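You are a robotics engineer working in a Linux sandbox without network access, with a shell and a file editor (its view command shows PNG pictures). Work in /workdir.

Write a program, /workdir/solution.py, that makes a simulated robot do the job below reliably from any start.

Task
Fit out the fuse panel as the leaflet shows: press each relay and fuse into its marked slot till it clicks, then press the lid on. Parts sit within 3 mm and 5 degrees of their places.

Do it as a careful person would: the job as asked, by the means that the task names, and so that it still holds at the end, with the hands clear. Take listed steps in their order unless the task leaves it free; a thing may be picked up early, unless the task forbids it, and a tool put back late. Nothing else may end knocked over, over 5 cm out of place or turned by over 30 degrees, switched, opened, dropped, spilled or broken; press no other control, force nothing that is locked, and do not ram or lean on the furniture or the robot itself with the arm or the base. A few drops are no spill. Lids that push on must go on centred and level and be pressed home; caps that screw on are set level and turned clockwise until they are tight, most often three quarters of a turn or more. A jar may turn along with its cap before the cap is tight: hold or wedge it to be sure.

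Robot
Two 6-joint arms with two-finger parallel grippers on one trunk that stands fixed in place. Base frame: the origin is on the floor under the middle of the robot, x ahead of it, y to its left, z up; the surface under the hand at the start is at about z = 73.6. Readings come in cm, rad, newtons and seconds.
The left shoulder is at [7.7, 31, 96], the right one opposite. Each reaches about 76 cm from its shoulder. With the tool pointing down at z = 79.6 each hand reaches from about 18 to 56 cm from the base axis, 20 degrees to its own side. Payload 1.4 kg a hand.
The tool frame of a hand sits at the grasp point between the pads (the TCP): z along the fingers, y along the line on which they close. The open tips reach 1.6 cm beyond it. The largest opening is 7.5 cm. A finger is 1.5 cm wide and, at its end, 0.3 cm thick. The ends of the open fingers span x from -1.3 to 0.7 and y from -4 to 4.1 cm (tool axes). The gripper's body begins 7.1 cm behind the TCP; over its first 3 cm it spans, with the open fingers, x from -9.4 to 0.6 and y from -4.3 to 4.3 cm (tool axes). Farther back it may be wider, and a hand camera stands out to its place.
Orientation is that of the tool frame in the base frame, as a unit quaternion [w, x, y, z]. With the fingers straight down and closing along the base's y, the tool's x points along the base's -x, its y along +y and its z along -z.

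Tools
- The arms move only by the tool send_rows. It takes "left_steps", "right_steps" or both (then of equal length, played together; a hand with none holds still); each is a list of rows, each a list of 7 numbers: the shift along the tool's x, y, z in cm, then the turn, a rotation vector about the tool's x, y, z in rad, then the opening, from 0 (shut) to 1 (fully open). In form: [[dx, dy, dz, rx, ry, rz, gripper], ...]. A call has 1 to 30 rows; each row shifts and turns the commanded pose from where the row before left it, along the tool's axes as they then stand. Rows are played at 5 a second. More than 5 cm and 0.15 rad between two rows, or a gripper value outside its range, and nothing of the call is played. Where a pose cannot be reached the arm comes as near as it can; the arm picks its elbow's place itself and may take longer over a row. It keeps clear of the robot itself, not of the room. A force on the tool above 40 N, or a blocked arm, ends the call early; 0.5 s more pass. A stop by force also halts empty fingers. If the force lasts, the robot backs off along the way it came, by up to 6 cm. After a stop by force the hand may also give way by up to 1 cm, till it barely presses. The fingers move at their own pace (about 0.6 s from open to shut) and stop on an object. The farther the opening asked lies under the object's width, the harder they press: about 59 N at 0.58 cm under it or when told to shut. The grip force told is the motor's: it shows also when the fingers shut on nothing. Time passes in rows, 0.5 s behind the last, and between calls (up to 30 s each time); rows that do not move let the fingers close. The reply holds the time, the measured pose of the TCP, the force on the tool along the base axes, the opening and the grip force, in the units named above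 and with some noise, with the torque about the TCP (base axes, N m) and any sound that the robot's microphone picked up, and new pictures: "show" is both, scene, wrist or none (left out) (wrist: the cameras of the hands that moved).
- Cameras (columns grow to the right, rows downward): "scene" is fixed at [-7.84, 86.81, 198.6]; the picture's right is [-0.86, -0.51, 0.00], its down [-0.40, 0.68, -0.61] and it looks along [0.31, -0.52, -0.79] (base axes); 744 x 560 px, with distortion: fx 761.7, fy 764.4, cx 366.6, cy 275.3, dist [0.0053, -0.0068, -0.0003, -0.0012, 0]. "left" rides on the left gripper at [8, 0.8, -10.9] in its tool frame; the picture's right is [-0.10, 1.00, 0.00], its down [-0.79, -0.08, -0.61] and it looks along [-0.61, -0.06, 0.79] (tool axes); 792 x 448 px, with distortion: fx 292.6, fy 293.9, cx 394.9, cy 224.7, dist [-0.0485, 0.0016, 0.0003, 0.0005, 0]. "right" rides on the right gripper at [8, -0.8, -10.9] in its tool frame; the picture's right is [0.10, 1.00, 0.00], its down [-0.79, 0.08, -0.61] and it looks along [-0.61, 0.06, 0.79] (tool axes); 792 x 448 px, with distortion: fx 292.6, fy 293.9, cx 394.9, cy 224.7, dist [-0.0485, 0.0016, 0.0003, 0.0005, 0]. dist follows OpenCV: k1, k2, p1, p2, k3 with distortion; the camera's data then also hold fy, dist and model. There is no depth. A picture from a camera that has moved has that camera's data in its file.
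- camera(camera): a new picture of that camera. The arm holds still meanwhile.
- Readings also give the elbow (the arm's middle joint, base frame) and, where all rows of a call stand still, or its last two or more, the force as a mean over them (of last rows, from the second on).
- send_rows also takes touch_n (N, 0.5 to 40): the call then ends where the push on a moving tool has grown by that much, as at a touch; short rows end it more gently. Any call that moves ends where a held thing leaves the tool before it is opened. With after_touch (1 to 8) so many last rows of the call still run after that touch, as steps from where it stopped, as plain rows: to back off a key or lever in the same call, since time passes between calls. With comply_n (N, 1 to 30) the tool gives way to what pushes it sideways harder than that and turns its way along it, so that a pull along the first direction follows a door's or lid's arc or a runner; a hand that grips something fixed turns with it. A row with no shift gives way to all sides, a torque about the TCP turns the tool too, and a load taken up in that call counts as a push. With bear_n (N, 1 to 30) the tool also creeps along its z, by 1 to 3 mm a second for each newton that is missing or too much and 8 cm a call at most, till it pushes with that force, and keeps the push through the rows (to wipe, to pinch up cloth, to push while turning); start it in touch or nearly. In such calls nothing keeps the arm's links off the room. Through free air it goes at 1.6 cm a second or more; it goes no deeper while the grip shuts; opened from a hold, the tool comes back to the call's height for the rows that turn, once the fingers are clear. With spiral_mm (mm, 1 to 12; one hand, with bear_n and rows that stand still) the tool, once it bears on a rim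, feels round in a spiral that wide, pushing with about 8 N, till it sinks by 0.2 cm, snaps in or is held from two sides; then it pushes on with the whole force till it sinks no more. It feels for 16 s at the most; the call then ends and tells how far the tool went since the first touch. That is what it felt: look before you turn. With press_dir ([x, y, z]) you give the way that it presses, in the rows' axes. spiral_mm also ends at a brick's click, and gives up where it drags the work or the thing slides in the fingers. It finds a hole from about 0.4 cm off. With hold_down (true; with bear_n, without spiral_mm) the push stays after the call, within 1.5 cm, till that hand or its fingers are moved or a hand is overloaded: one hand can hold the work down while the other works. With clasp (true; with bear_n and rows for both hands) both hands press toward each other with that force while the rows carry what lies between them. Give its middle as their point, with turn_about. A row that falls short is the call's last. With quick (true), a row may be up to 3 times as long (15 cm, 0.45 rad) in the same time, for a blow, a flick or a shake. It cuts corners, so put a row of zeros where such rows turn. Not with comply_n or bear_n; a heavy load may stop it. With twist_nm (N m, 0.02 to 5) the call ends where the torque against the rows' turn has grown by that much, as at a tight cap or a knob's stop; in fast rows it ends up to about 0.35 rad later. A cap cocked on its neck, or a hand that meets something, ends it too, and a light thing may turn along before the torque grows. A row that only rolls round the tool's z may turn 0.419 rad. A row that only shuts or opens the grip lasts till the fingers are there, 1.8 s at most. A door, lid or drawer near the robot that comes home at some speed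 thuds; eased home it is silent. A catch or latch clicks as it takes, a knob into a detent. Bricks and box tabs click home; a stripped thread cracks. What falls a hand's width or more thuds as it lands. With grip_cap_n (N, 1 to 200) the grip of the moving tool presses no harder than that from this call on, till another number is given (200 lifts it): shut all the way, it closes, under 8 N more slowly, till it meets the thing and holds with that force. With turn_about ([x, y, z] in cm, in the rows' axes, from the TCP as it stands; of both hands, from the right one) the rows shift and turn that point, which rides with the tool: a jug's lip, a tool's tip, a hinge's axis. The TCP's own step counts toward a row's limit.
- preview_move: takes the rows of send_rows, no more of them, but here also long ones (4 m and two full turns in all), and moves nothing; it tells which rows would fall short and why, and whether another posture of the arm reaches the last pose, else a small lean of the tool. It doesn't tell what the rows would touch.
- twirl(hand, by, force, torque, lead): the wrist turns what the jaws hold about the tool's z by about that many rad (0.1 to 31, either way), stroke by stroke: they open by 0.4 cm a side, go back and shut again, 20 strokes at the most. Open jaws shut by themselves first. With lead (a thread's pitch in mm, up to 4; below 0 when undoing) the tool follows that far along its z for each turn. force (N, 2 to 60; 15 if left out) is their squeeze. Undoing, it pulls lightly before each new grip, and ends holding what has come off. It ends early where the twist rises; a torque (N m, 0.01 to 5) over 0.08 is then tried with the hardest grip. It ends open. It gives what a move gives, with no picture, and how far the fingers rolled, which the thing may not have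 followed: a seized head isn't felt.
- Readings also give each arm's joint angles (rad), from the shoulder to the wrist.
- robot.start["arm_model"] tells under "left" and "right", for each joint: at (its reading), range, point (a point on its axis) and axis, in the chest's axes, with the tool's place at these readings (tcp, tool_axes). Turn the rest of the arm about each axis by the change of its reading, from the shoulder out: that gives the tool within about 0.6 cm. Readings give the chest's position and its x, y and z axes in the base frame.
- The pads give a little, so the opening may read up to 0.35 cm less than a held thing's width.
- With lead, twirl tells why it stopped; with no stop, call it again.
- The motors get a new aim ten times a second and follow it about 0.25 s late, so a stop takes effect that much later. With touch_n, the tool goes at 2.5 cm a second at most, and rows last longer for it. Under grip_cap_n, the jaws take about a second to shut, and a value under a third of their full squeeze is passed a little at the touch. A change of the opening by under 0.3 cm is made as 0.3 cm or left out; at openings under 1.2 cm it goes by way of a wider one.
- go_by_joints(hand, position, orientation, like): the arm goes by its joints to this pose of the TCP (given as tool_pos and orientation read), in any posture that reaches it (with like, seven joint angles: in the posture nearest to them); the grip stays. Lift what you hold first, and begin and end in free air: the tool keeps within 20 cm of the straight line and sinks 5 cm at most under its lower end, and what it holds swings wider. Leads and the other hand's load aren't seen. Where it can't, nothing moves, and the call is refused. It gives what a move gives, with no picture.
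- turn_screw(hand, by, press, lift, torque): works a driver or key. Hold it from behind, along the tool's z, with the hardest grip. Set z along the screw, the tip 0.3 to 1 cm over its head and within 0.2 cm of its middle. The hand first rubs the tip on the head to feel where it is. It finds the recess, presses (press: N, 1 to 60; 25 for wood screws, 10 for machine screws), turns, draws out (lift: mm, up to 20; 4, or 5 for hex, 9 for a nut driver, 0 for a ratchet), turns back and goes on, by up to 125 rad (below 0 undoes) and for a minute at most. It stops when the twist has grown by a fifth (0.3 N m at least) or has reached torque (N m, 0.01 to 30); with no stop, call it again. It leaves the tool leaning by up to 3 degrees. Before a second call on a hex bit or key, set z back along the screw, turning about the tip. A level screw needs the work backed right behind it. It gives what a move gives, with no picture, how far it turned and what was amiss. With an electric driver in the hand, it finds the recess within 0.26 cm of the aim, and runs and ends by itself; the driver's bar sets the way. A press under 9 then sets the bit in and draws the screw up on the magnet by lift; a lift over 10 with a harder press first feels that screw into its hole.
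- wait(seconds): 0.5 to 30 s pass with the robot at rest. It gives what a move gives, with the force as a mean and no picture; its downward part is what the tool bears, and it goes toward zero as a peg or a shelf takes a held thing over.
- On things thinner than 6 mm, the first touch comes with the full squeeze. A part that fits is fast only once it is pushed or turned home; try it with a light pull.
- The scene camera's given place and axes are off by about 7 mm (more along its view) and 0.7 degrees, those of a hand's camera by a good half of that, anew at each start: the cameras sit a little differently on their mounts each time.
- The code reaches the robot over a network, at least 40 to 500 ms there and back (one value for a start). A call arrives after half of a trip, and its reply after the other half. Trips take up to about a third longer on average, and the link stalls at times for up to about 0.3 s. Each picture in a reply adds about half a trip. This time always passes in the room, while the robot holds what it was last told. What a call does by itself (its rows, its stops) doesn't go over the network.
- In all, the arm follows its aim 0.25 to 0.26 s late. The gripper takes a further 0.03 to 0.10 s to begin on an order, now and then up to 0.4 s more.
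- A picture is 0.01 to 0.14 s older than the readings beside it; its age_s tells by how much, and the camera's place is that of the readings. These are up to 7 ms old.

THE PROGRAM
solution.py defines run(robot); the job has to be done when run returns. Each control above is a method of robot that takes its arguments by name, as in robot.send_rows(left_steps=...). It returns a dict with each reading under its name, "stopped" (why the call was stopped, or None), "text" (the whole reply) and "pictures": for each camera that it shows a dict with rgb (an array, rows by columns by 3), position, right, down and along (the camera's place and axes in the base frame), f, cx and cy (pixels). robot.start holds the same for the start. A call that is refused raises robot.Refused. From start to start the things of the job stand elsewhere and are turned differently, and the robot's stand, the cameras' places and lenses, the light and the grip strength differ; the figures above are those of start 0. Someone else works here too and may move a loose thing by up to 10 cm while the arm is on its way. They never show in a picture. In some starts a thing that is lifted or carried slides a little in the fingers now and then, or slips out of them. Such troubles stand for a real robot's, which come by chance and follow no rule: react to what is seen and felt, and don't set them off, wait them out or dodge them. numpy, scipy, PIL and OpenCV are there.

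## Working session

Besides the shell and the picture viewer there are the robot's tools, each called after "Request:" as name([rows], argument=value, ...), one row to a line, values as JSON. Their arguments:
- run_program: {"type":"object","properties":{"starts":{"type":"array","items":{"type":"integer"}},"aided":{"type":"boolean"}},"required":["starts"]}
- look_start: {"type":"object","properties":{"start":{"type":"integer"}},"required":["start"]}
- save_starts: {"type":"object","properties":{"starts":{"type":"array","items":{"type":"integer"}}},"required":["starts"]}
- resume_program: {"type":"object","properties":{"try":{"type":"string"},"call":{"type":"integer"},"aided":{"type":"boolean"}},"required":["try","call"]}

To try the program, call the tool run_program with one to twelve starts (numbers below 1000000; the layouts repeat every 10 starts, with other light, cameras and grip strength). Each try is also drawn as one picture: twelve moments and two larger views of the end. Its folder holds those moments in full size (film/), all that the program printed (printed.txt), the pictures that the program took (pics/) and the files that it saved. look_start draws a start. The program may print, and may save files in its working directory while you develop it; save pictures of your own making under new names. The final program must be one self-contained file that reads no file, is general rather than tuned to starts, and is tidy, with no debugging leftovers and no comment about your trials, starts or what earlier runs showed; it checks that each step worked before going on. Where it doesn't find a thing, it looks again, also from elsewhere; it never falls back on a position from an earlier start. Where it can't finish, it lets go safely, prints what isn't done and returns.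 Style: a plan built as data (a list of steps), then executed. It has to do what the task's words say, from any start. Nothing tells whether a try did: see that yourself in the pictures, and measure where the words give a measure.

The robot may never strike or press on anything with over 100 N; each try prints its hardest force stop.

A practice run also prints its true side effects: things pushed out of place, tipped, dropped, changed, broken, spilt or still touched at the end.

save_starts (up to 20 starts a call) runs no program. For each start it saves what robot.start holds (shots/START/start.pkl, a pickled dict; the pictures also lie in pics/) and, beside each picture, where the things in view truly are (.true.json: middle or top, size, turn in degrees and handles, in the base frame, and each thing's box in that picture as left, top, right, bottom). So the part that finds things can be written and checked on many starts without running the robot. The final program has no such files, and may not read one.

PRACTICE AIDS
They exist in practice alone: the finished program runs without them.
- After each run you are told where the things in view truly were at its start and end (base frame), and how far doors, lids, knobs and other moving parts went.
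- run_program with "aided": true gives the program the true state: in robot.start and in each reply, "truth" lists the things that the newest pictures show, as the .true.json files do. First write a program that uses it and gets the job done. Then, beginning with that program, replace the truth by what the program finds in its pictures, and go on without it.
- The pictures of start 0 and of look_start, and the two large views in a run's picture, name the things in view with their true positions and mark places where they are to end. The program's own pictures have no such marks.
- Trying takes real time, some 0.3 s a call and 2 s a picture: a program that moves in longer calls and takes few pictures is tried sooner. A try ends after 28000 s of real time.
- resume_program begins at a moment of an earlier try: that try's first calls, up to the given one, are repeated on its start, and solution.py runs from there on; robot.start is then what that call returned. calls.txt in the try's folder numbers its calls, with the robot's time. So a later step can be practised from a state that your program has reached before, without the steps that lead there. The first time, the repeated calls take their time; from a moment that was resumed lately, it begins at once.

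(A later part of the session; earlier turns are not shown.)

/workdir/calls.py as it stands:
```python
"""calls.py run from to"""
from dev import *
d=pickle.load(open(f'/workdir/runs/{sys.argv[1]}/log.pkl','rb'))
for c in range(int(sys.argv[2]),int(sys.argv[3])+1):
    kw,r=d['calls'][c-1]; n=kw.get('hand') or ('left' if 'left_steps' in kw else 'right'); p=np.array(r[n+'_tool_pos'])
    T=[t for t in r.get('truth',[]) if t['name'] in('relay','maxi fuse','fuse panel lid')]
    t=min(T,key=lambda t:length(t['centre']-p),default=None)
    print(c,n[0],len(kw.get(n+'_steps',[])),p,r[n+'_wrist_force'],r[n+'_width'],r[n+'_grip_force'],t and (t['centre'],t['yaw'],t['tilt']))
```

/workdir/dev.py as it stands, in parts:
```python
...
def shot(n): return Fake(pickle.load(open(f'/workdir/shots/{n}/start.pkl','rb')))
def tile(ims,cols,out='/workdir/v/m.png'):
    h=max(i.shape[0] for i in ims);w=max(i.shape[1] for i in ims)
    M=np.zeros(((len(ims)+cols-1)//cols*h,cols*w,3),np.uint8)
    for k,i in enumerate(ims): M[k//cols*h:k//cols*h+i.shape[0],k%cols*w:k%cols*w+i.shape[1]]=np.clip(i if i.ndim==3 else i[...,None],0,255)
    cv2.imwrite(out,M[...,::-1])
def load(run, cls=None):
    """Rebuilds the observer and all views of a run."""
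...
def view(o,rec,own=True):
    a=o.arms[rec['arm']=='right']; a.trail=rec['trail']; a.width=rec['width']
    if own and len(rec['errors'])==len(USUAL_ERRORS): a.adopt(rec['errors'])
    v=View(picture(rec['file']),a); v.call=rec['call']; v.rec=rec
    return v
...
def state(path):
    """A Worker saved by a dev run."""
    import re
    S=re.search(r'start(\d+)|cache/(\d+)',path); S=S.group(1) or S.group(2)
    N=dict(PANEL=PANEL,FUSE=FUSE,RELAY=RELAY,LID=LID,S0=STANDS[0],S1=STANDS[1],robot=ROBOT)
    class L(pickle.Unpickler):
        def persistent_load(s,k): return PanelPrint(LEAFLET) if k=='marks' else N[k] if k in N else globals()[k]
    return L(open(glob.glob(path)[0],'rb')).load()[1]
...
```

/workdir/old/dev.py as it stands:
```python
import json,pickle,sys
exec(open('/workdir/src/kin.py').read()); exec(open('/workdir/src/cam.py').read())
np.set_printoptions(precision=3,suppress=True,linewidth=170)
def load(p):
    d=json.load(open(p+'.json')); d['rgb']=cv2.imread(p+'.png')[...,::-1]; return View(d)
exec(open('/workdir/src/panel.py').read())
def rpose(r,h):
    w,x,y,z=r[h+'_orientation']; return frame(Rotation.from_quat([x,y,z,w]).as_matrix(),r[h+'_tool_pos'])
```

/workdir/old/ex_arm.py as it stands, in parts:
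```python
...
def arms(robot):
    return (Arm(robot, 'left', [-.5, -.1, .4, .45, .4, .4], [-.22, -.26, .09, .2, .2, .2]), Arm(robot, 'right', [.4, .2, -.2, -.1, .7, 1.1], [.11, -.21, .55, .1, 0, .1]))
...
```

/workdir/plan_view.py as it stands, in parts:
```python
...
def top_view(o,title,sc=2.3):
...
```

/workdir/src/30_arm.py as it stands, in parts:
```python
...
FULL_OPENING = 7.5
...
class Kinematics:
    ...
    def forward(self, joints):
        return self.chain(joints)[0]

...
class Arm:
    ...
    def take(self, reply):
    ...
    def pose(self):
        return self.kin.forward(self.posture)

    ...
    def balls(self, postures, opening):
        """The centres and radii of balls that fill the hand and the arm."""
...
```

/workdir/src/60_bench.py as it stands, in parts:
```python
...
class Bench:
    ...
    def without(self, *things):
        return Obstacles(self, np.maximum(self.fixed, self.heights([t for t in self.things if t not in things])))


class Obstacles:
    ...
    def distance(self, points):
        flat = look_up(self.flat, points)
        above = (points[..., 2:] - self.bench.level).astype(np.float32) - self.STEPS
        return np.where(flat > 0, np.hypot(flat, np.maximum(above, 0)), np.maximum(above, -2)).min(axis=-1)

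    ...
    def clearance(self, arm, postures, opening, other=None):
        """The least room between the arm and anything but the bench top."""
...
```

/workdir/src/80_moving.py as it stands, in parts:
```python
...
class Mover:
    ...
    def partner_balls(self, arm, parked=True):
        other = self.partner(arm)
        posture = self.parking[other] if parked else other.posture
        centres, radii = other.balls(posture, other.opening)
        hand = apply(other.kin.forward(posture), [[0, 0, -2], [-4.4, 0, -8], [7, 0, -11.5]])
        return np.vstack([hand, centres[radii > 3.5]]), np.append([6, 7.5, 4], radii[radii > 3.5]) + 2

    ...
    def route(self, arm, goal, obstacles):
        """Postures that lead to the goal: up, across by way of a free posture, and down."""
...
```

```bash
cd /workdir && cat drags.py; python3 drags.py 024; for r in 017 018 019 020 021; do python3 drags.py $r 2>/dev/null; done | head -90
```

```text
from dev import *
import re
for f in sorted(glob.glob(f'runs/{sys.argv[1]}_start*/log.txt')):
  run=f.split('/')[1]
  if sys.argv[2:] and run[9:] not in sys.argv[2:]: continue
  d=pickle.load(open(f[:-3]+'pkl','rb')); o=Mover(Fake(d['start'])); L=open(f).read().split('\n')
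  def things(c): return [t for t in d['calls'][c-1][1].get('truth',[]) if t['name'] in('relay','maxi fuse','fuse panel lid')]
  for i,l in enumerate(L):
    if 'MOVE drag' in l:
        c0=int(l[1:].split()[0]); a,b=[np.array(x.split(),float) for x in re.findall(r'\[([-\d. ]+)\]',l)[-2:]]
        rec=[r for r in d['views'] if r['call']>c0]
        if len(rec)<2: continue
        ms=[m for m in d['moves'] if rec[0]['call']<m[0]<=rec[1]['call']]
        k=[i for i,m in enumerate(ms) if len(m[2])==2 and i>1 and len(ms[i-2][2])==4]
        if not k: continue
        m0,m1=ms[k[-1]-2:k[-1]]; arm=o.arms[m0[1]=='right']; arm.adopt(rec[0]['errors']); P=[]
        for m in m0,m1:
            arm.joints=m[3]; T=arm.pose; tips=apply(T,TIP_CORNERS); P.append(tips[tips[:,2].argmin()])
        u=unit(b-a); R=np.array([u,np.cross(UP,u),UP])
        s=f"{run[9:]} {c0}{l.split('drag')[1][:8]} r{length((a-arm.kin.base)[:2]):.0f} z{T[2,:3].round(1)} plan {length(b-a):.0f} rel{round((np.degrees(np.arctan2(*(a-arm.kin.base)[1::-1])-np.arctan2(*(a-b)[1::-1]))+180)%360-180)} at {(R@(P[0]-a)).round(1)} tip {(R@(P[1]-P[0])).round(1)}"
        if things(m0[0]):
            t0=min(things(m0[0]),key=lambda t:length(true_pose(t)[0]-a)); old=[t['centre'] for t in things(m0[0]) if t is not t0]
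            s+=' moved '+' '.join(f"{(R@(true_pose(t)[0]-true_pose(t0)[0])).round(1)} {(t['yaw']-t0['yaw']+180)%360-180:.0f} t{t['tilt']}" for t in things(m1[0]) if t['centre'] not in old)
        print(re.sub(' +',' ',s))
14 13 lid rig r73 z[-0.3 -0.6 -0.7] plan 10 rel-14 at [ 6. -7.7 2. ] tip [ 9.7 -0.3 -0.2] moved [ 7.2 -2.2 0. ] 13 t0
16 6 lid lef r82 z[-0.3 0.7 -0.6] plan 10 rel-69 at [ 2. -12. -2.3] tip [ 9.1 -0.2 0.9] moved [0. 0. 0.] 0 t90
16 19 lid rig r59 z[-0.2 0.4 -0.9] plan 10 rel10 at [9. 4.7 1.9] tip [ 9.8 -0.8 -0. ] moved [8.1 0.3 0. ] -6 t0
19 9 lid rig r74 z[-0.2 0.6 -0.8] plan 14 rel-36 at [ 7.4 -5.3 2.2] tip [14.4 -0.5 -0.2] moved [12.5 -2.2 0. ] 9 t0
20 0 lid rig r72 z[-0.3 0.6 -0.7] plan 14 rel-36 at [8.7 1.6 2.1] tip [14.5 -0.1 -0.2] moved [13.7 -0.4 0. ] 0 t0
57 4 lid rig r74 z[-0.3 -0.6 -0.8] plan 10 rel75 at [7.1 6.2 2.2] tip [11.2 3.3 -4.8] moved [ 0.6 -0.1 0. ] -1 t0
57 25 lid rig r74 z[-0.3 0.7 -0.6] plan 7 rel60 at [9.2 3.6 2.2] tip [ 6.6 0.1 -0.2] moved [5.7 0.9 0. ] -6 t0
9 9 lid rig r70 z[-0.6 0. -0.8] plan 14 rel-40 at [ 7.6 -5.8 2.1] tip [14.2 0.2 -0.1] moved [12.4 -1.1 0. ] 5 t0
11 40 60 A le r64 z[-0.6 -0. -0.8] plan 7 rel-64 at [-0.8 -0.2 0.3] tip [ 7.4 -0.2 -0.1] moved [6.7 0.2 0. ] 23 t90
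11 49 40 A ri r66 z[-0.6 -0.4 -0.7] plan 14 rel-42 at [-0.4 -0.1 0.2] tip [13.9 0.2 -0.1] moved [12.8 0.1 0. ] 1 t90
11 64 40 A ri r57 z[-0.6 -0. -0.8] plan 14 rel-51 at [-0.4 -0.2 0.2] tip [13.8 0.2 -0. ] moved [13.1 0. 0. ] 6 t90
11 73 40 A le r70 z[-0.3 -0.7 -0.6] plan 14 rel44 at [-0.6 -0.1 0.3] tip [13.9 -0. -0.1] moved [13.1 -0.4 0. ] 3 t90
14 42 60 A le r58 z[-0.6 -0. -0.8] plan 14 rel58 at [-0.6 0.1 0.3] tip [14.3 0.3 -0.1] moved [13.2 0.1 0. ] -28 t90
14 50 FAN rig r64 z[-0.6 -0. -0.8] plan 14 rel-56 at [-0.7 -0.4 1.1] tip [15.4 -1.2 -2.7] moved [5.6 0.2 0.5] 165 t180
14 98 FAN rig r61 z[-0.7 -0. -0.7] plan 14 rel-61 at [-1. -0.1 1.3] tip [14.1 0.3 -0. ] moved [13.9 0.1 0. ] 1 t180
14 107 FAN rig r56 z[-0.7 -0. -0.7] plan 10 rel-44 at [-1. -0.1 1.1] tip [ 9.9 0.1 -0. ] moved [9.2 0.6 0. ] 16 t180
14 495 lid rig r73 z[-0.7 -0. -0.8] plan 14 rel-44 at [ 1.5 -10.2 1.9] tip [16.4 -2.3 -4.6] moved [0. 0. 0.] 0 t0
14 508 lid rig r73 z[-0.7 -0. -0.8] plan 14 rel-44 at [ 0.2 -10.7 1.9] tip [17.8 -1.7 -4.6] moved [0. 0. 0.] 0 t0
14 518 lid rig r73 z[-0.7 0. -0.8] plan 14 rel-44 at [ 1.4 -10.2 1.9] tip [16.5 -2.4 -4.6] moved [0. 0. 0.] 0 t0
14 528 lid rig r73 z[-0.7 0. -0.8] plan 14 rel-44 at [ 1.3 -10.1 2. ] tip [16.7 -2.5 -4.7] moved [0. 0. 0.] 0 t0
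14 538 lid rig r73 z[-0.7 0. -0.8] plan 14 rel-44 at [ 1.2 -10.3 1.9] tip [16.7 -2.2 -4.5] moved 
14 559 lid rig r73 z[-0.6 0. -0.8] plan 14 rel-44 at [ 1.3 -10. 1.9] tip [16.7 -2.8 -4.6] moved [0. 0. 0.] 0 t0
14 570 lid rig r73 z[-0.6 -0. -0.8] plan 14 rel-44 at [ 1.6 -10.3 1.9] tip [16.6 -2.4 -4.6] moved [0. 0. 0.] 0 t0
14 581 lid rig r73 z[-0.7 0. -0.8] plan 14 rel-44 at [ 0.4 -10.2 1.9] tip [17.6 -2.4 -4.6] moved [ 21.9 -12. -1.5] -35 t180 [0. 0. 0.] 0 t0
14 592 lid rig r73 z[-0.7 0. -0.8] plan 14 rel-44 at [ 1.1 -10.5 2. ] tip [16.7 -2.2 -4.7]
14 604 lid rig r73 z[-0.6 0. -0.8] plan 14 rel-44 at [ 1.3 -10.3 1.9] tip [16.6 -2.4 -4.6]
14 615 lid rig r73 z[-0.7 -0. -0.8] plan 14 rel-44 at [ 0.2 -10.8 1.9] tip [17.7 -1.7 -4.6]
14 627 lid rig r73 z[-0.7 -0. -0.8] plan 14 rel-44 at [ 0.9 -10.7 1.9] tip [17. -2.2 -4.6]
14 638 lid rig r73 z[-0.7 -0.1 -0.7] plan 14 rel45 at [9.5 1.4 1.9] tip [16. 3.3 -4.5]
14 648 lid rig r73 z[-0.6 -0. -0.8] plan 14 rel-44 at [ 1.2 -10.5 1.9] tip [16.7 -2.2 -4.6]
14 658 lid rig r73 z[-0.7 -0. -0.8] plan 14 rel45 at [9.6 1.4 1.9] tip [15.8 3.3 -4.5]
18 53 30 A le r49 z[-0.5 0. -0.9] plan 7 rel-11 at [-0.8 0. 0.5] tip [ 7.2 0. -0.2] moved [ 6.7 -0.1 -0.3] 0 t90
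18 61 20 A le r65 z[-0.7 0.4 -0.6] plan 14 rel65 at [-0.4 0.1 0.4] tip [12.5 1.1 -0.9] moved [-0. 0.1 0. ] 2 t90
18 86 60 A le r66 z[-0.6 -0.4 -0.6] plan 10 rel-10 at [-0.6 0.1 0.3] tip [10.3 -0.4 -0.9] moved [-0.1 0. 0. ] 0 t90
18 99 60 A le r66 z[-0.3 -0.7 -0.7] plan 10 rel-10 at [-0.6 -0.1 0.3] tip [9.9 0.1 0.1] moved [9.6 0. 0. ] 0 t90
18 108 50 A le r68 z[-0.3 -0.7 -0.7] plan 14 rel44 at [-0.4 0.2 0.3] tip [14. -0.3 -0. ] moved [12.7 -0.1 0. ] -1 t90
18 122 50 A le r60 z[-0.6 0. -0.8] plan 7 rel53 at [-0.5 0. 0.2] tip [ 7.2 -0.5 -0. ] moved [ 6.8 -0.3 0. ] 27 t90
19 46 40 A le r57 z[-0.6 0. -0.8] plan 10 rel42 at [-0.2 0.4 0.1] tip [ 9.9 -0.2 -0. ] moved [ 9.3 -0.3 0. ] -2 t90
19 68 FAN lef r66 z[-0.6 0.4 -0.7] plan 10 rel58 at [-0.6 0.3 1.1] tip [10.9 1.5 -2.7] moved [-1.2 0.5 0. ] -98 t90
19 81 FAN lef r66 z[-0.2 -0.6 -0.8] plan 14 rel57 at [-0.8 0.5 1.3] tip [14.1 -0.1 -0.1] moved [13.2 -1. 0. ] -74 t90
2 42 40 A le r57 z[-0.5 0. -0.8] plan 10 rel70 at [-0.4 0.8 0. ] tip [10.2 -0.5 -0.1] moved [ 9.9 -0.2 0. ] 2 t90
2 55 30 A le r62 z[-0.6 0. -0.8] plan 14 rel56 at [-0.5 0.6 0.2] tip [14.2 -0.3 -0.2] moved [13.2 0.4 0. ] -29 t90
2 65 50 A le r62 z[-0.6 0. -0.8] plan 14 rel64 at [-1. 0.1 0.5] tip [14.8 -0.3 -0.5] moved [13.8 1.4 0. ] 55 t90
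2 73 60 A ri r65 z[-0.7 0. -0.7] plan 10 rel-25 at [-2.1 0.1 0.8] tip [11.5 0.1 -0.7] moved [8.3 0.7 0. ] -20 t90
2 88 60 A ri r58 z[-0.6 -0. -0.8] plan 5 rel-14 at [-0.3 -0.2 0.2] tip [ 4.3 0.2 -0. ] moved [3.8 0.4 0. ] -11 t90
2 95 50 A le r66 z[-0.7 0.4 -0.6] plan 14 rel59 at [-0.8 0.5 0.3] tip [13.4 0.9 -1.2] moved [ 0.1 -0. 0. ] 0 t90
2 111 50 A le r66 z[-0.6 -0.4 -0.7] plan 14 rel59 at [-0.7 0.1 0.5] tip [13.1 1.4 -1.5] moved [-0.2 0.1 0. ] 1 t90
2 125 50 A le r66 z[-0.6 0.4 -0.7] plan 14 rel59 at [-1.2 0.5 0.4] tip [13.5 0.8 -1.3] moved [3.5 0.5 0. ] -1 t90
20 38 40 A ri r61 z[-0.6 -0. -0.8] plan 14 rel-81 at [-0.5 -0.5 0.1] tip [14.3 0.3 0. ] moved [13.5 0.4 0. ] 1 t90
20 49 20 A le r65 z[-0.7 0.4 -0.6] plan 14 rel51 at [-0.5 0.5 0.2] tip [13. 0.5 -0.8] moved [0. 0. 0.] 0 t90
20 63 20 A le r64 z[-0.6 -0.4 -0.7] plan 14 rel51 at [-0.8 0.4 0.2] tip [14.1 -0.3 -0.1] moved [13.6 -0.5 0. ] -3 t90
20 71 30 A ri r66 z[-0.6 0.4 -0.7] plan 10 rel53 at [-0.1 0.2 0.2] tip [10. -0.4 -0. ] moved [ 8.9 -0.5 0. ] 1 t90
43 37 30 A le r47 z[-0.5 0. -0.9] plan 7 rel22 at [ 0. -0.1 0.2] tip [ 6.6 -0.2 -0. ] moved [6.4 0. 0. ] 4 t90
43 47 60 A le r59 z[-0.6 -0. -0.8] plan 14 rel32 at [-0.3 0.4 0.2] tip [13.7 -0.5 -0.1] moved [13.1 0.1 0. ] 5 t90
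43 55 FAN rig r61 z[-0.6 0. -0.8] plan 7 rel82 at [-1.2 0.4 1.1] tip [ 7.5 -0.4 0. ] moved [ 6.9 -0.5 0. ] -32 t90
43 75 30 A le r65 z[-0.7 -0. -0.7] plan 3 rel16 at [-0.6 0.3 0.3] tip [ 2.7 0. -0.1] moved [1.7 0.5 0. ] -21 t90
43 92 30 A le r63 z[-0.7 0. -0.7] plan 10 rel-59 at [-0.3 0.2 0.4] tip [10. -0.3 -1.1] moved [1.2 0. 0. ] -6 t90
43 106 30 A le r63 z[-0.7 -0. -0.7] plan 5 rel-75 at [-0.3 -0.5 0.2] tip [ 6. 0.2 -0.7] moved [2.8 0.6 0. ] -27 t90
43 121 30 A le r63 z[-0.6 -0. -0.8] plan 7 rel-48 at [-0.5 -0.2 0.2] tip [7.2 0.5 0. ] moved [6.8 0.5 0. ] -25 t90
43 138 50 A ri r68 z[-0.3 0.7 -0.7] plan 10 rel-43 at [-0.8 -0.7 0.3] tip [10.1 0.1 -0.9] moved [6.3 0.3 0. ] 0 t90
43 154 50 A ri r64 z[-0.3 0.7 -0.7] plan 5 rel-47 at [-0.3 -0.4 0.2] tip [ 4.1 0.4 -0.1] moved [3.9 0.5 0. ] 1 t90
43 163 20 A le r70 z[-0.3 0.7 -0.6] plan 14 rel-6 at [-0.8 -0.2 0.3] tip [13.9 0.1 -0.1] moved [13.4 0.3 0. ] 0 t90
43 183 40 A le r71 z[-0.3 -0.7 -0.6] plan 14 rel50 at [-0.7 0.1 0.5] tip [14. -0.1 -0.4] moved [13. 0.2 0. ] 1 t90
5 55 30 A le r62 z[-0.6 0. -0.8] plan 5 rel94 at [-0.5 0.5 0.2] tip [ 4.7 -0.5 -0.1] moved [ 4.6 -0.2 0. ] 27 t90
57 37 20 A le r64 z[-0.7 -0. -0.7] plan 3 rel-82 at [-0.7 -0.4 0.2] tip [ 3. 0.3 -0. ] moved [2.3 0.3 0. ] 1 t90
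57 46 30 A le r66 z[-0.8 -0. -0.6] plan 14 rel32 at [-0.5 0.2 0.1] tip [13.9 0.6 -0.8] moved [-0.3 0. 0. ] 1 t90
57 70 30 A le r66 z[-0.7 -0. -0.7] plan 14 rel32 at [-0.4 -0.2 0.2] tip [14.2 0.7 -0.8] moved [ 2.2 -0.2 0. ] 1 t90
57 86 30 A le r64 z[-0.6 0.4 -0.6] plan 14 rel33 at [-0.5 0.5 0.2] tip [13.8 0.6 -0.8] moved [0. 0. 0.] 0 t90
57 107 50 A le r73 z[-0.3 0.8 -0.5] plan 10 rel-1 at [-0.3 -0.2 0.3] tip [ 9.9 0.1 -0.1] moved [ 9.5 -0.1 0. ] 0 t90
57 483 30 A le r66 z[-0.8 -0. -0.6] plan 14 rel17 at [-0.4 -0.1 0.2] tip [14.3 0.4 -0.9] moved [-0. 0.1 0. ] -1 t90
57 507 30 A le r66 z[-0.7 0.4 -0.6] plan 14 rel17 at [-0.2 0.3 0.3] tip [14. 0.4 -0.9] moved [0.1 0. 0. ] 0 t90
57 531 30 A le r66 z[-0.7 -0. -0.7] plan 14 rel17 at [-0.4 0.1 0.1] tip [14.3 0.1 -0.8] moved [ 1. -0.3 0. ] 2 t90
57 548 30 A le r65 z[-0.6 0.4 -0.6] plan 14 rel18 at [-0.4 0.2 0.2] tip [14.2 0.3 -0.8] moved [ 0. -0.1 0. ] 1 t90
57 572 30 A le r65 z[-0.7 0.5 -0.6] plan 14 rel18 at [-0.4 0.2 0.3] tip [14.3 0.3 -0.9] moved [0. 0. 0.] 0 t90
57 597 30 A le r65 z[-0.8 -0. -0.6] plan 14 rel18 at [-0.2 0.1 0.1] tip [14.3 -0. -0.8] moved [-0. 0. 0.] -1 t90
57 622 30 A le r65 z[-0.8 -0. -0.6] plan 14 rel18 at [-0.3 0.1 0.2] tip [14.3 0.3 -0.8] moved [0. 0.2 0. ] 1 t90
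57 648 30 A le r65 z[-0.7 -0.5 -0.6] plan 14 rel18 at [-0.2 0.2 0.3] tip [14.2 -0.1 -0.9] moved [0. 0. 0.] 0 t90
6 37 20 A ri r49 z[-0.8 -0. -0.7] plan 10 rel80 at [-0.4 0.4 0.3] tip [ 9.6 0.7 -0.8] moved [0. 0.1 0. ] 2 t90
6 51 20 A le r51 z[-0.6 -0. -0.8] plan 5 rel-53 at [-0.2 -0.1 0.3] tip [ 4.4 0.3 -0.1] moved [4. 0. 0.] 1 t90
6 73 40 A ri r63 z[-0.5 -0.4 -0.8] plan 14 rel-59 at [-0.4 -0.2 0.3] tip [13.9 0.2 -0.1] moved [13.4 0.3 0. ] 3 t90
6 81 40 A ri r57 z[-0.6 -0. -0.8] plan 14 rel-56 at [-0.7 -0.4 0.2] tip [14.2 0.3 -0.1] moved [13.2 0. 0. ] 1 t90
6 95 60 A le r70 z[-0.3 0.7 -0.6] plan 14 rel22 at [-0.7 -0.1 0.3] tip [14.1 0.1 -0.2] moved [13.4 -0.5 0. ] 1 t90
6 107 60 A le r58 z[-0.6 0. -0.8] plan 14 rel72 at [-0.5 0.4 0.1] tip [13.7 -0.4 -0. ] moved [12.7 -0.7 0. ] 5 t90
14 42 60 A le r58 z[-0.5 0. -0.9] plan 14 rel58 at [-0.5 -0. 0.3] tip [14.1 0.2 -0.1] moved [13.5 -0.1 0. ] -26 t90
14 51 FAN lef r59 z[-0.6 -0. -0.8] plan 10 rel-100 at [-0.9 -0.1 1.3] tip [10.5 0.5 -0. ] moved [9. 0.3 0. ] 162 t90
14 557 lid rig r73 z[-0.3 -0.6 -0.7] plan 10 rel-14 at [ 5.6 -8. 2.1] tip [10.1 -0.1 -0.3] moved [ 7.4 -2.2 0. ] 14 t0
15 44 40 A le r62 z[-0.6 -0. -0.8] plan 4 rel-4 at [-1.3 0.4 0.7] tip [ 5.2 -0.6 -0.5] moved [5.1 0.3 0. ] 18 t90
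15 54 30 A le r63 z[-0.6 0. -0.8] plan 10 rel79 at [-0.8 -0. 0.6] tip [10.7 -0.3 -0.3] moved [9.6 0.1 0. ] 51 t90
15 63 PUMP ri r68 z[-0.3 -0.7 -0.7] plan 14 rel-82 at [-0.9 -0.3 1.3] tip [14.1 0.1 -0. ] moved [14. 0.3 0. ] -14 t90
15 74 PUMP ri r68 z[-0.3 -0.6 -0.7] plan 14 rel-78 at [-0.8 -0.2 1.3] tip [15.1 -0.9 -1.5] moved [6.7 0.5 0. ] -180 t90 [ 2.8 -11.9 2.1] -151 t0
15 88 PUMP ri r66 z[-0.2 0.6 -0.8] plan 10 rel-70 at [-1.2 -0.3 1.3] tip [10.2 0.3 -0.1] moved [9.9 0.5 0. ] 1 t90
15 97 PUMP ri r64 z[-0.2 0.6 -0.8] plan 10 rel-19 at [-0.9 -0. 1.3] tip [ 9.9 0.2 -0. ] moved [9.6 0.1 0. ] 0 t90
15 107 50 A le r70 z[-0.3 0.7 -0.6] plan 14 rel55 at [-0.6 0. 0.5] tip [14.1 -0.1 -0. ] moved [12.8 -0.1 0. ] 1 t90
16 41 20 A le r44 z[-0.4 0. -0.9] plan 14 rel42 at [-0.3 0.4 0.2] tip [15.1 0.8 -0.8] moved [1.9 0.6 0. ] -9 t90
16 56 30 A ri r65 z[-0.2 0.5 -0.8] plan 10 rel-46 at [-0.7 -0.5 0.1] tip [10.1 0.2 -0.1] moved [ 8.9 -0.1 0. ] -20 t90
16 88 40 A le r65 z[-0.3 -0.7 -0.7] plan 7 rel34 at [-0.4 0.3 0.4] tip [ 7. -0.3 -0.1] moved [ 6.2 -0.1 0. ] 0 t90
16 97 60 A le r68 z[-0.3 -0.7 -0.7] plan 14 rel47 at [-1. -0.4 0.6] tip [14.3 0.5 -0.3] moved [13.4 0.1 0. ] 1 t90
16 558 20 A le r42 z[-0.2 -0. -1. ] plan 7 rel14 at [-0.3 -0.1 0.3] tip [7.3 0. 0. ] moved [ 7. -0.1 0. ] 0 t90
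```

View /workdir/runs/024_start57/film.png

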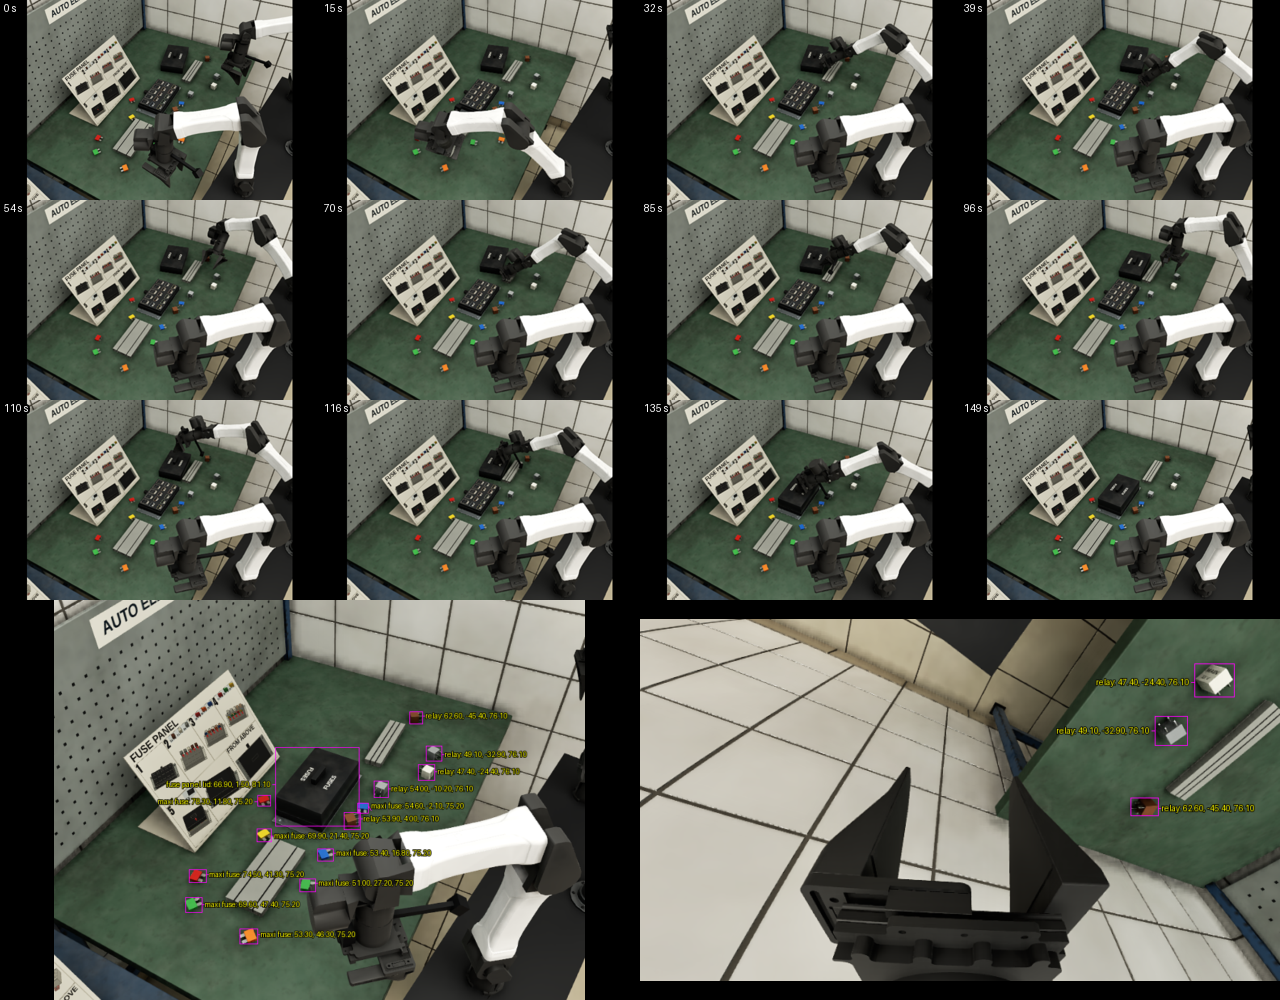

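```bash
cd /workdir && sed -n '/^class Imprint/,$p' src/70_spotting.py; cat pairs.py; sed -n '/def scan/,/^    def [a-z_]*(self, p/p' src/82_looking.py | head -70; grep -v "^\[.*!!" runs/024_start9/log.txt | sed -n 8,30p | cut -c1-200
```

```text
class Imprint:
    """The edges of a held thing in the hand's camera, by which a slide between the pads shows."""

    def __init__(self, view, shape, hold):
        pose, corners = view.tool @ hold, shape.corners + 0.08 * CORNERS
        pixels = np.argwhere(fill_hull(np.zeros_like(view.clear), view.project(apply(pose, corners)), 1) & view.clear)
        camera = inverse(pose) @ view.pose
        rays = np.insert(pixels[:, ::-1], 2, 1, axis=1) @ (camera[:3, :3] @ np.linalg.inv(view.lens)).T
        walls = (corners[:, [0, -1], None] - camera[:3, 3]) / rays
        enter, leave = walls.min(axis=1).max(axis=-1), walls.max(axis=1).min(axis=-1)
        points = camera[:3, 3] + rays * np.where(enter < leave, enter, 99).min(axis=0)[:, None] - shape.grip[0]
        marks = edge_field(view)[tuple(pixels.T)] * (length(points) < 6)[:, None]
        strongest = np.argsort(-length(marks))[:600:2]
        self.points, self.marks = points[strongest] @ hold[:3, :3].T, marks[strongest]
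        self.pivot, self.width = apply(hold, shape.grip[0]), view.width

    def slide(self, view):
        """How the thing has moved in the tool's frame, or None if it has not."""
        across = np.cross(unit(self.pivot - (inverse(view.tool) @ view.pose)[:3, 3]), [0, 1, 0])
        shift, aside, turn = grid(np.arange(-1, 1, 0.025), [-0.04, 0, 0.04], np.arange(-0.24, 0.25, 0.02)).T
        trials = frame(rot(np.outer(turn, [0, 1, 0])), self.pivot + np.outer(shift, across) + np.outer(aside, [0, 1, 0]))
        found = sample(edge_field(view), view.project(apply(view.tool @ trials, self.points)))
        scores = (found * self.marks).sum(axis=(1, 2)) / ((self.marks ** 2).sum() + 1) - 0.1 * np.hypot(shift, 3 * turn)
        if scores[(np.abs(shift) < 0.06) & (np.abs(turn) < 0.025)].max() > max(scores.max() - 0.04, 0.18):
            return None
        return trials[scores.argmax()] @ frame(origin=-self.pivot)
"""pairs.py run:call ... : held part at pick and at that call"""
from dev import *
S=[PANEL,FUSE,RELAY,LID,*STANDS]; ims=[]; O={}
for a in sys.argv[1:]:
    run,c=a.split(':'); c=int(c)
    o=O.get(run) or O.setdefault(run,load(run))
    recs=[r for r in o.d['views'] if r['call']<=c and r['snaps'] and r['snaps'][-1][4]][-2:]
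    v0=view(o,recs[0]); s=recs[0]['snaps'][-1]; loc=inverse(v0.pose)@s[5]
    for rec in recs:
        v=view(o,rec); v.rgb=(255*(v.rgb/255)**.6).astype(np.uint8)
        im=crop(v,Thing('',S[s[0]],v.pose@loc),220,7.5,False)
        for p in range(20,220,30):
            for q in range(20,220,30): im[p,q]=(255,0,255)
        cv2.putText(im,f"{run[-1]}:{rec['call']}",(3,12),0,.45,(255,255,0)); ims.append(im)
tile(ims,6)
    def scan(self, points, count, heights=(20, 36)):
        """Pictures that together show the points from above and from different sides."""
        stops, worth, eyes = [], [], []
        for arm in self.arms:
            postures = self.vantages(arm, heights)[:500]
            if len(postures):
                density, steep = self.visibility(arm, postures, points)
                stops += [(arm, posture) for posture in postures]
                worth.append(np.sqrt(np.minimum(density / 120, 1)) * steep)
                eyes.append(apply(arm.kin.forward(postures), arm.mount[:3, 3]))
        if not stops:
            raise Setback("there is no room to look around")
        worth, eyes, need, chosen = np.vstack(worth), np.vstack(eyes), np.ones(len(points)), []
        for _ in range(count):
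            best = np.argmax(worth ** 2 @ need)
            chosen.append(stops[best])
            need *= 1 - 0.85 * worth[best] ** 2
            worth *= np.minimum(length(eyes - eyes[best]) / 14, 1)[:, None]
        return self.visit(chosen)

    def bench_points(self):
        points = apply(self.panel.pose, grid(np.arange(-32, 25, 4), np.arange(-60, 61, 4), [-PANEL_HEIGHT]))
        return points[look_up(self.bench.top, points)]

    def survey(self):
        self.take_in(self.scan(self.bench_points(), 9), 40)
        self.choose_parking()

    def fill_gaps(self):
        """Looks at the part of the bench that has been seen worst."""
        points = self.bench_points()
        seen = look_up(sum(self.bench.sharpness(view) for view in self.views), points)
        self.take_in(self.scan(points[seen <= np.median(seen)], 6, (14, 36)), 40)

    def learn_errors(self):
        """Looks at the panel from those postures that tell the most about each arm."""
        stops = []
        for arm in self.arms:
            postures = self.vantages(arm, (9, 26), 20000)
            density = self.visibility(arm, postures, apply(self.panel.pose, PANEL_MARKS))[0]
            worth = np.minimum(density.mean(axis=1) / 130, 1) * ((density > 0).mean(axis=1) > 0.8)
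            order = np.argsort(-worth)[:300]
            postures, worth = postures[order], worth[order]
            seen = [inverse(arm.camera(postures, 0, arm.errors + errors)) @ self.panel.pose
                    for errors in np.vstack([0 * ERROR_SPREAD, 0.01 * np.diag(ERROR_SPREAD)])]
            slopes = np.stack([difference(seen[0], other) * 100 / SIGHTING_NOISE for other in seen[1:]], axis=-1)
            gains = np.swapaxes(slopes, 1, 2) @ slopes * worth[:, None, None] ** 3
            known = np.eye(len(ERROR_SPREAD))
            for _ in range(9):
                best = np.linalg.slogdet(known + gains)[1].argmax()
                known = known + gains[best]
                gains[best] = 0
                stops.append((arm, postures[best]))
        self.take_in(self.visit(stops), 40)
[9 38s]   spot PUMP [0.89 1.65 0.  ] [62.93 13.71 75.37] 2
[9 38s]   spot PUMP [0.76 1.07 0.  ] [62.38 13.83 76.57] 3
[9 38s] MOVE drag lid right 5.3 lean 37 37  [ 75.43 -24.3   76.57] [ 65.54 -34.2   76.57] rest 0
[12 52s]     snap 11  [-0.09 -0.11 -0.    0.02  0.   -0.72] 0.44
[13 54s]     settled [ 0.11  0.02  0.03 -0.03  0.18  0.23]
[21 82s]   spot lid [0.74 1.34 0.04] [ 66.18 -32.59  76.57] 0
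[21 82s] MOVE fit lid right 0.7 lean 53 53  [ 66.18 -32.59  76.57] [49.3   9.23 79.37] rest 0
[23 88s]     snap 22  [ 0.2  -0.26 -0.01 -0.    0.01 -0.4 ] 0.47
[25 92s]     settled [ 0.17  0.06 -0.04 -0.07  0.01 -0.  ]
[27 96s]   picked 5.94 [-0.14  0.    0.11  0.    0.01 -0.  ]
[29 102s]   SLID [0.52 0.   0.35] [1.15]
[35 114s] MOVE fit lid right 0.7 lean 53 53  [ 66.09 -32.22  76.57] [49.3   9.23 79.37] rest 0
[37 117s]     snap 36  [-0.19 -0.16 -0.02  0.03 -0.    0.19] 0.70
[39 121s]     settled [ 0.11 -0.13  0.02  0.2   0.27 -0.25]
[41 125s]   picked 5.98 [-0.07  0.    0.11  0.    0.27  0.  ]
[43 130s]   SLID [ 0.33 -0.04  0.22] [1.15]
[49 142s] MOVE fit lid right 0.7 lean 53 53  [ 66.14 -32.16  76.57] [49.3   9.23 79.37] rest 0
[51 145s]     snap 50  [-0.11 -0.07 -0.03  0.01 -0.03 -0.3 ] 0.32
[53 149s]     settled [ 0.1   0.03 -0.03 -0.14  0.19  0.03]
[55 153s]   picked 5.98 [-0.09  0.    0.06  0.    0.19  0.  ]
[59 163s]     settled [ 0.49 -0.05  0.08  0.12  0.67 -0.23]
[60 169s]   rub [ 0.33 -0.14] ([49.2, 8.0, 80.5], -79.0, 1)
[61 170s]   bear 8.0 0.31 [ 0.17  0.08 -0.1  -0.19 -1.12  0.25] [4.6, 2.9, 6.7] ([49.2, 8.0, 80.4], -79.0, 1)
```

```bash
cd /workdir && cat > /tmp/a.py <<'E'
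from dev import *
ims=[]
for run,cs in (('024_start9',(26,28,40,42)),('024_start4',(22,24))):
    o=load(run)
    for r in o.d['views']:
        if r['call'] in cs:
            v=view(o,r); ims.append(cv2.resize((255*(v.rgb/255)**.6).astype(np.uint8),None,fx=.7,fy=.7)); print(run,r['call'])
tile(ims,2)
W=state('cache/12.pkl'); R=shot(12)
for a in W.arms:
    a.joints=a.command=a.nominal.rest; a.take(R.start); a.opening=FULL_OPENING
a=W.arms[0]; ob=W.bench.without()
print(a.pose, W.parking[a], a.kin.forward(W.parking[a])[:3,3])
for p in a.posture,W.parking[a]:
    print(ob.clearance(a,p,7.5),ob.clearance(a,p,7.5,W.partner_balls(a,False)))
print(W.arms[1].pose[:3,3])
E
python3 - < /tmp/a.py; python3 calls.py 024_start12 1 7
```

```text
024_start9 26
024_start9 28
024_start9 40
024_start9 42
024_start4 24
[[-1.   -0.02  0.07 28.15]
 [-0.01  1.    0.08 46.71]
 [-0.07  0.08 -0.99 97.86]
 [ 0.    0.    0.    1.  ]] [ 1.04 -0.12  1.49  1.77  0.01 -0.01] [ 15.42  46.49 103.32]
9.0 9.0
2.7414738655090334 2.7414738655090334
[ 31.51 -13.41  97.99]
1 r 15 [ 17.12 -46.82 103.34] [0.6, -0.3, 1.1] 7.51 0.1 ([46.3, -29.2, 76.4], -85.0, 90)
2 l 20 [ 49.42  26.39 100.11] [-0.2, 1.5, 0.9] 7.51 0.0 ([56.0, 19.4, 75.4], 96.0, 90)
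3 l 30 [53.58 17.12 95.01] [-2.9, -0.1, -0.7] 7.51 0.0 ([56.0, 19.4, 75.4], 96.0, 90)
4 l 1 [53.58 17.12 95.02] [-2.5, -0.2, -0.6] 7.51 0.0 ([56.0, 19.4, 75.4], 96.0, 90)
5 l 14 [ 54.42  29.04 101.65] [0.3, -0.3, 0.0] 7.51 0.1 ([56.0, 19.4, 75.4], 96.0, 90)
6 l 20 [47.64 44.49 95.78] [-1.6, -0.5, -1.1] 7.51 0.0 ([41.9, 44.1, 75.4], -27.0, 90)
7 l 10 [58.2  28.27 88.32] [1.1, -0.5, 1.9] 7.51 0.0 ([56.0, 19.4, 75.4], 96.0, 90)
```

View /workdir/v/m.png

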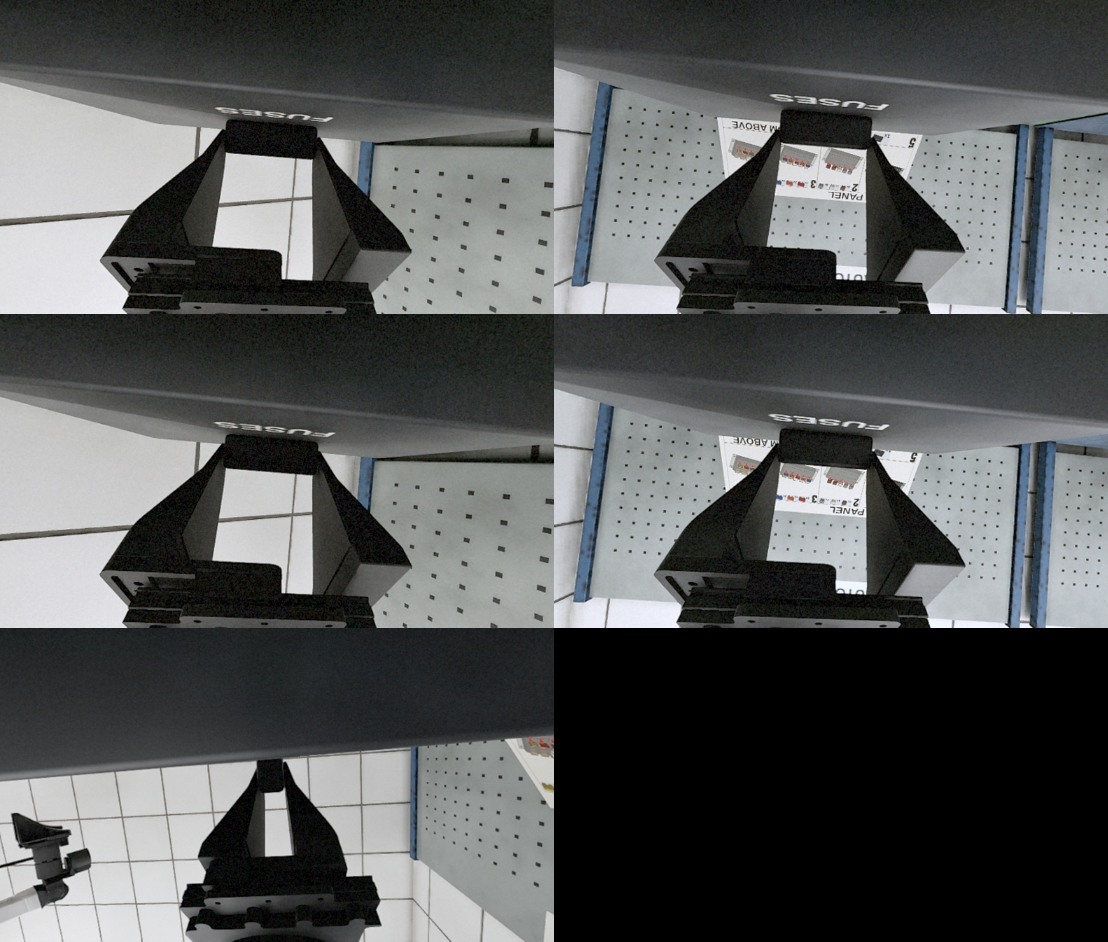

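```bash
cd /workdir && cat plan_view.py; cat > /tmp/a.py <<'E'
from dev import *
from plan_view import top_view
ims=[top_view(state(f'cache/{s}.pkl'),str(s),.6) for s in (12,4,57,1)]
tile(ims,4)
E
python3 - < /tmp/a.py; ls -la cache
```

```text
from dev import *
def top_view(o,title,sc=2.3):
    im=np.zeros((*MAP_SIZE[::-1],3),np.uint8); b=o.bench
    im[b.top]=(40,70,50); im[b.bare]=(70,120,85); im[b.fixed==TALL]=(90,40,90); im[b.fixed==WALL]=(25,25,40)
    fill_hull(im,cells(apply(b.chest,CORNERS*PLATE_HALF)),(110,110,130))
    for t in b.things:
        for k,box in enumerate(apply(t.pose,t.shape.corners)): fill_hull(im,cells(box),(255,255,255) if k and t.kind!='panel' else COLOURS.get(t.kind,(200,200,200) if t.kind=='stand' else (0,0,0)))
    for a in o.arms:
        for r in (3,60,75): cv2.circle(im,tuple(cells(a.kin.base).astype(int).tolist()),int(r/CELL),(255,255,0),1)
    im=np.ascontiguousarray(im[20:-20,100:600].transpose(1,0,2)[::-1,::-1]); im=cv2.resize(im,None,fx=sc*CELL,fy=sc*CELL,interpolation=cv2.INTER_AREA)
    cv2.putText(im,title,(3,14),0,.5,(255,255,0)); return im
if __name__=='__main__': tile([top_view(stocked(f'011_start{s}',Planner),s,3) for s in sys.argv[1:]],2)
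total 191688
drwxr-xr-x  2 agent agent    4096 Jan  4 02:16 .
drwxr-xr-x 10 agent agent    4096 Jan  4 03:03 ..
-rw-r--r--  1 agent agent 9813525 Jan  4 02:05 0.pkl
-rw-r--r--  1 agent agent 9813523 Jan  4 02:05 1.pkl
-rw-r--r--  1 agent agent 9813511 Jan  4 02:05 11.pkl
-rw-r--r--  1 agent agent 9813521 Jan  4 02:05 12.pkl
-rw-r--r--  1 agent agent 9813836 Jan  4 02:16 14.pkl
-rw-r--r--  1 agent agent 9813348 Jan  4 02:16 15.pkl
-rw-r--r--  1 agent agent 9812871 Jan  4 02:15 16.pkl
-rw-r--r--  1 agent agent 9813352 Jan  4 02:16 18.pkl
-rw-r--r--  1 agent agent 9813362 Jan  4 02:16 19.pkl
-rw-r--r--  1 agent agent 9813044 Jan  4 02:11 2.pkl
-rw-r--r--  1 agent agent 9813514 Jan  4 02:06 20.pkl
-rw-r--r--  1 agent agent 9813844 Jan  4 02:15 3.pkl
-rw-r--r--  1 agent agent 9813517 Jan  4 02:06 4.pkl
-rw-r--r--  1 agent agent 9813642 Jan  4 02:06 43.pkl
-rw-r--r--  1 agent agent 9813363 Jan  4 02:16 45.pkl
-rw-r--r--  1 agent agent 9813512 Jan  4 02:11 5.pkl
-rw-r--r--  1 agent agent 9813153 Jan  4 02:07 57.pkl
-rw-r--r--  1 agent agent 9813340 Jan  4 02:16 6.pkl
-rw-r--r--  1 agent agent 9812855 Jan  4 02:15 7.pkl
-rw-r--r--  1 agent agent 9813359 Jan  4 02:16 9.pkl
```

View /workdir/v/m.png

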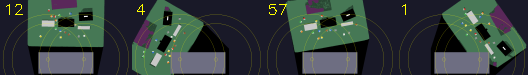

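```bash
cd /workdir && cat > /tmp/a.py <<'E'
from dev import *
from plan_view import top_view
ims=[top_view(state(f'cache/{s}.pkl'),str(s),2.8) for s in (12,4,57,1)]
tile(ims,2)
W=state('cache/12.pkl'); R=shot(12)
for a in W.arms:
    a.joints=a.command=a.nominal.rest; a.take(R.start); a.opening=FULL_OPENING
a=W.arms[0]; ob=W.bench.without()
way=np.linspace(a.posture,W.parking[a],12)
print(ob.clearance(a,way,7.5))
c,r=a.balls(way,7.5); d=ob.distance(c)-r; print(d.argmin(1), c[np.arange(12),d.argmin(1)])
try: print(W.route(a,W.parking[a],ob))
except Setback as e: print(e)
print(a.kin.low,a.kin.high)
E
python3 - < /tmp/a.py
```

```text
[9.   9.   8.54 8.14 7.49 6.29 5.44 4.74 4.04 3.7  3.24 2.74]
[10 10 10 10 12 12 12 12 12 12 40 40] [[ 28.01  51.55 104.67]
 [ 26.27  51.95 105.14]
 [ 24.53  52.21 105.6 ]
 [ 22.82  52.36 106.07]
 [ 28.77  54.86 106.65]
 [ 26.87  55.47 107.07]
 [ 24.95  55.93 107.48]
 [ 23.02  56.26 107.88]
 [ 21.1   56.43 108.28]
 [ 19.19  56.47 108.67]
 [ 21.84  54.86 119.59]
 [ 20.38  55.02 119.97]]
the left arm has no free way
[-3.07 -1.54  0.15 -1.38 -1.52 -2.12] [2.53 2.05 2.82 1.69 1.55 2.  ]
```

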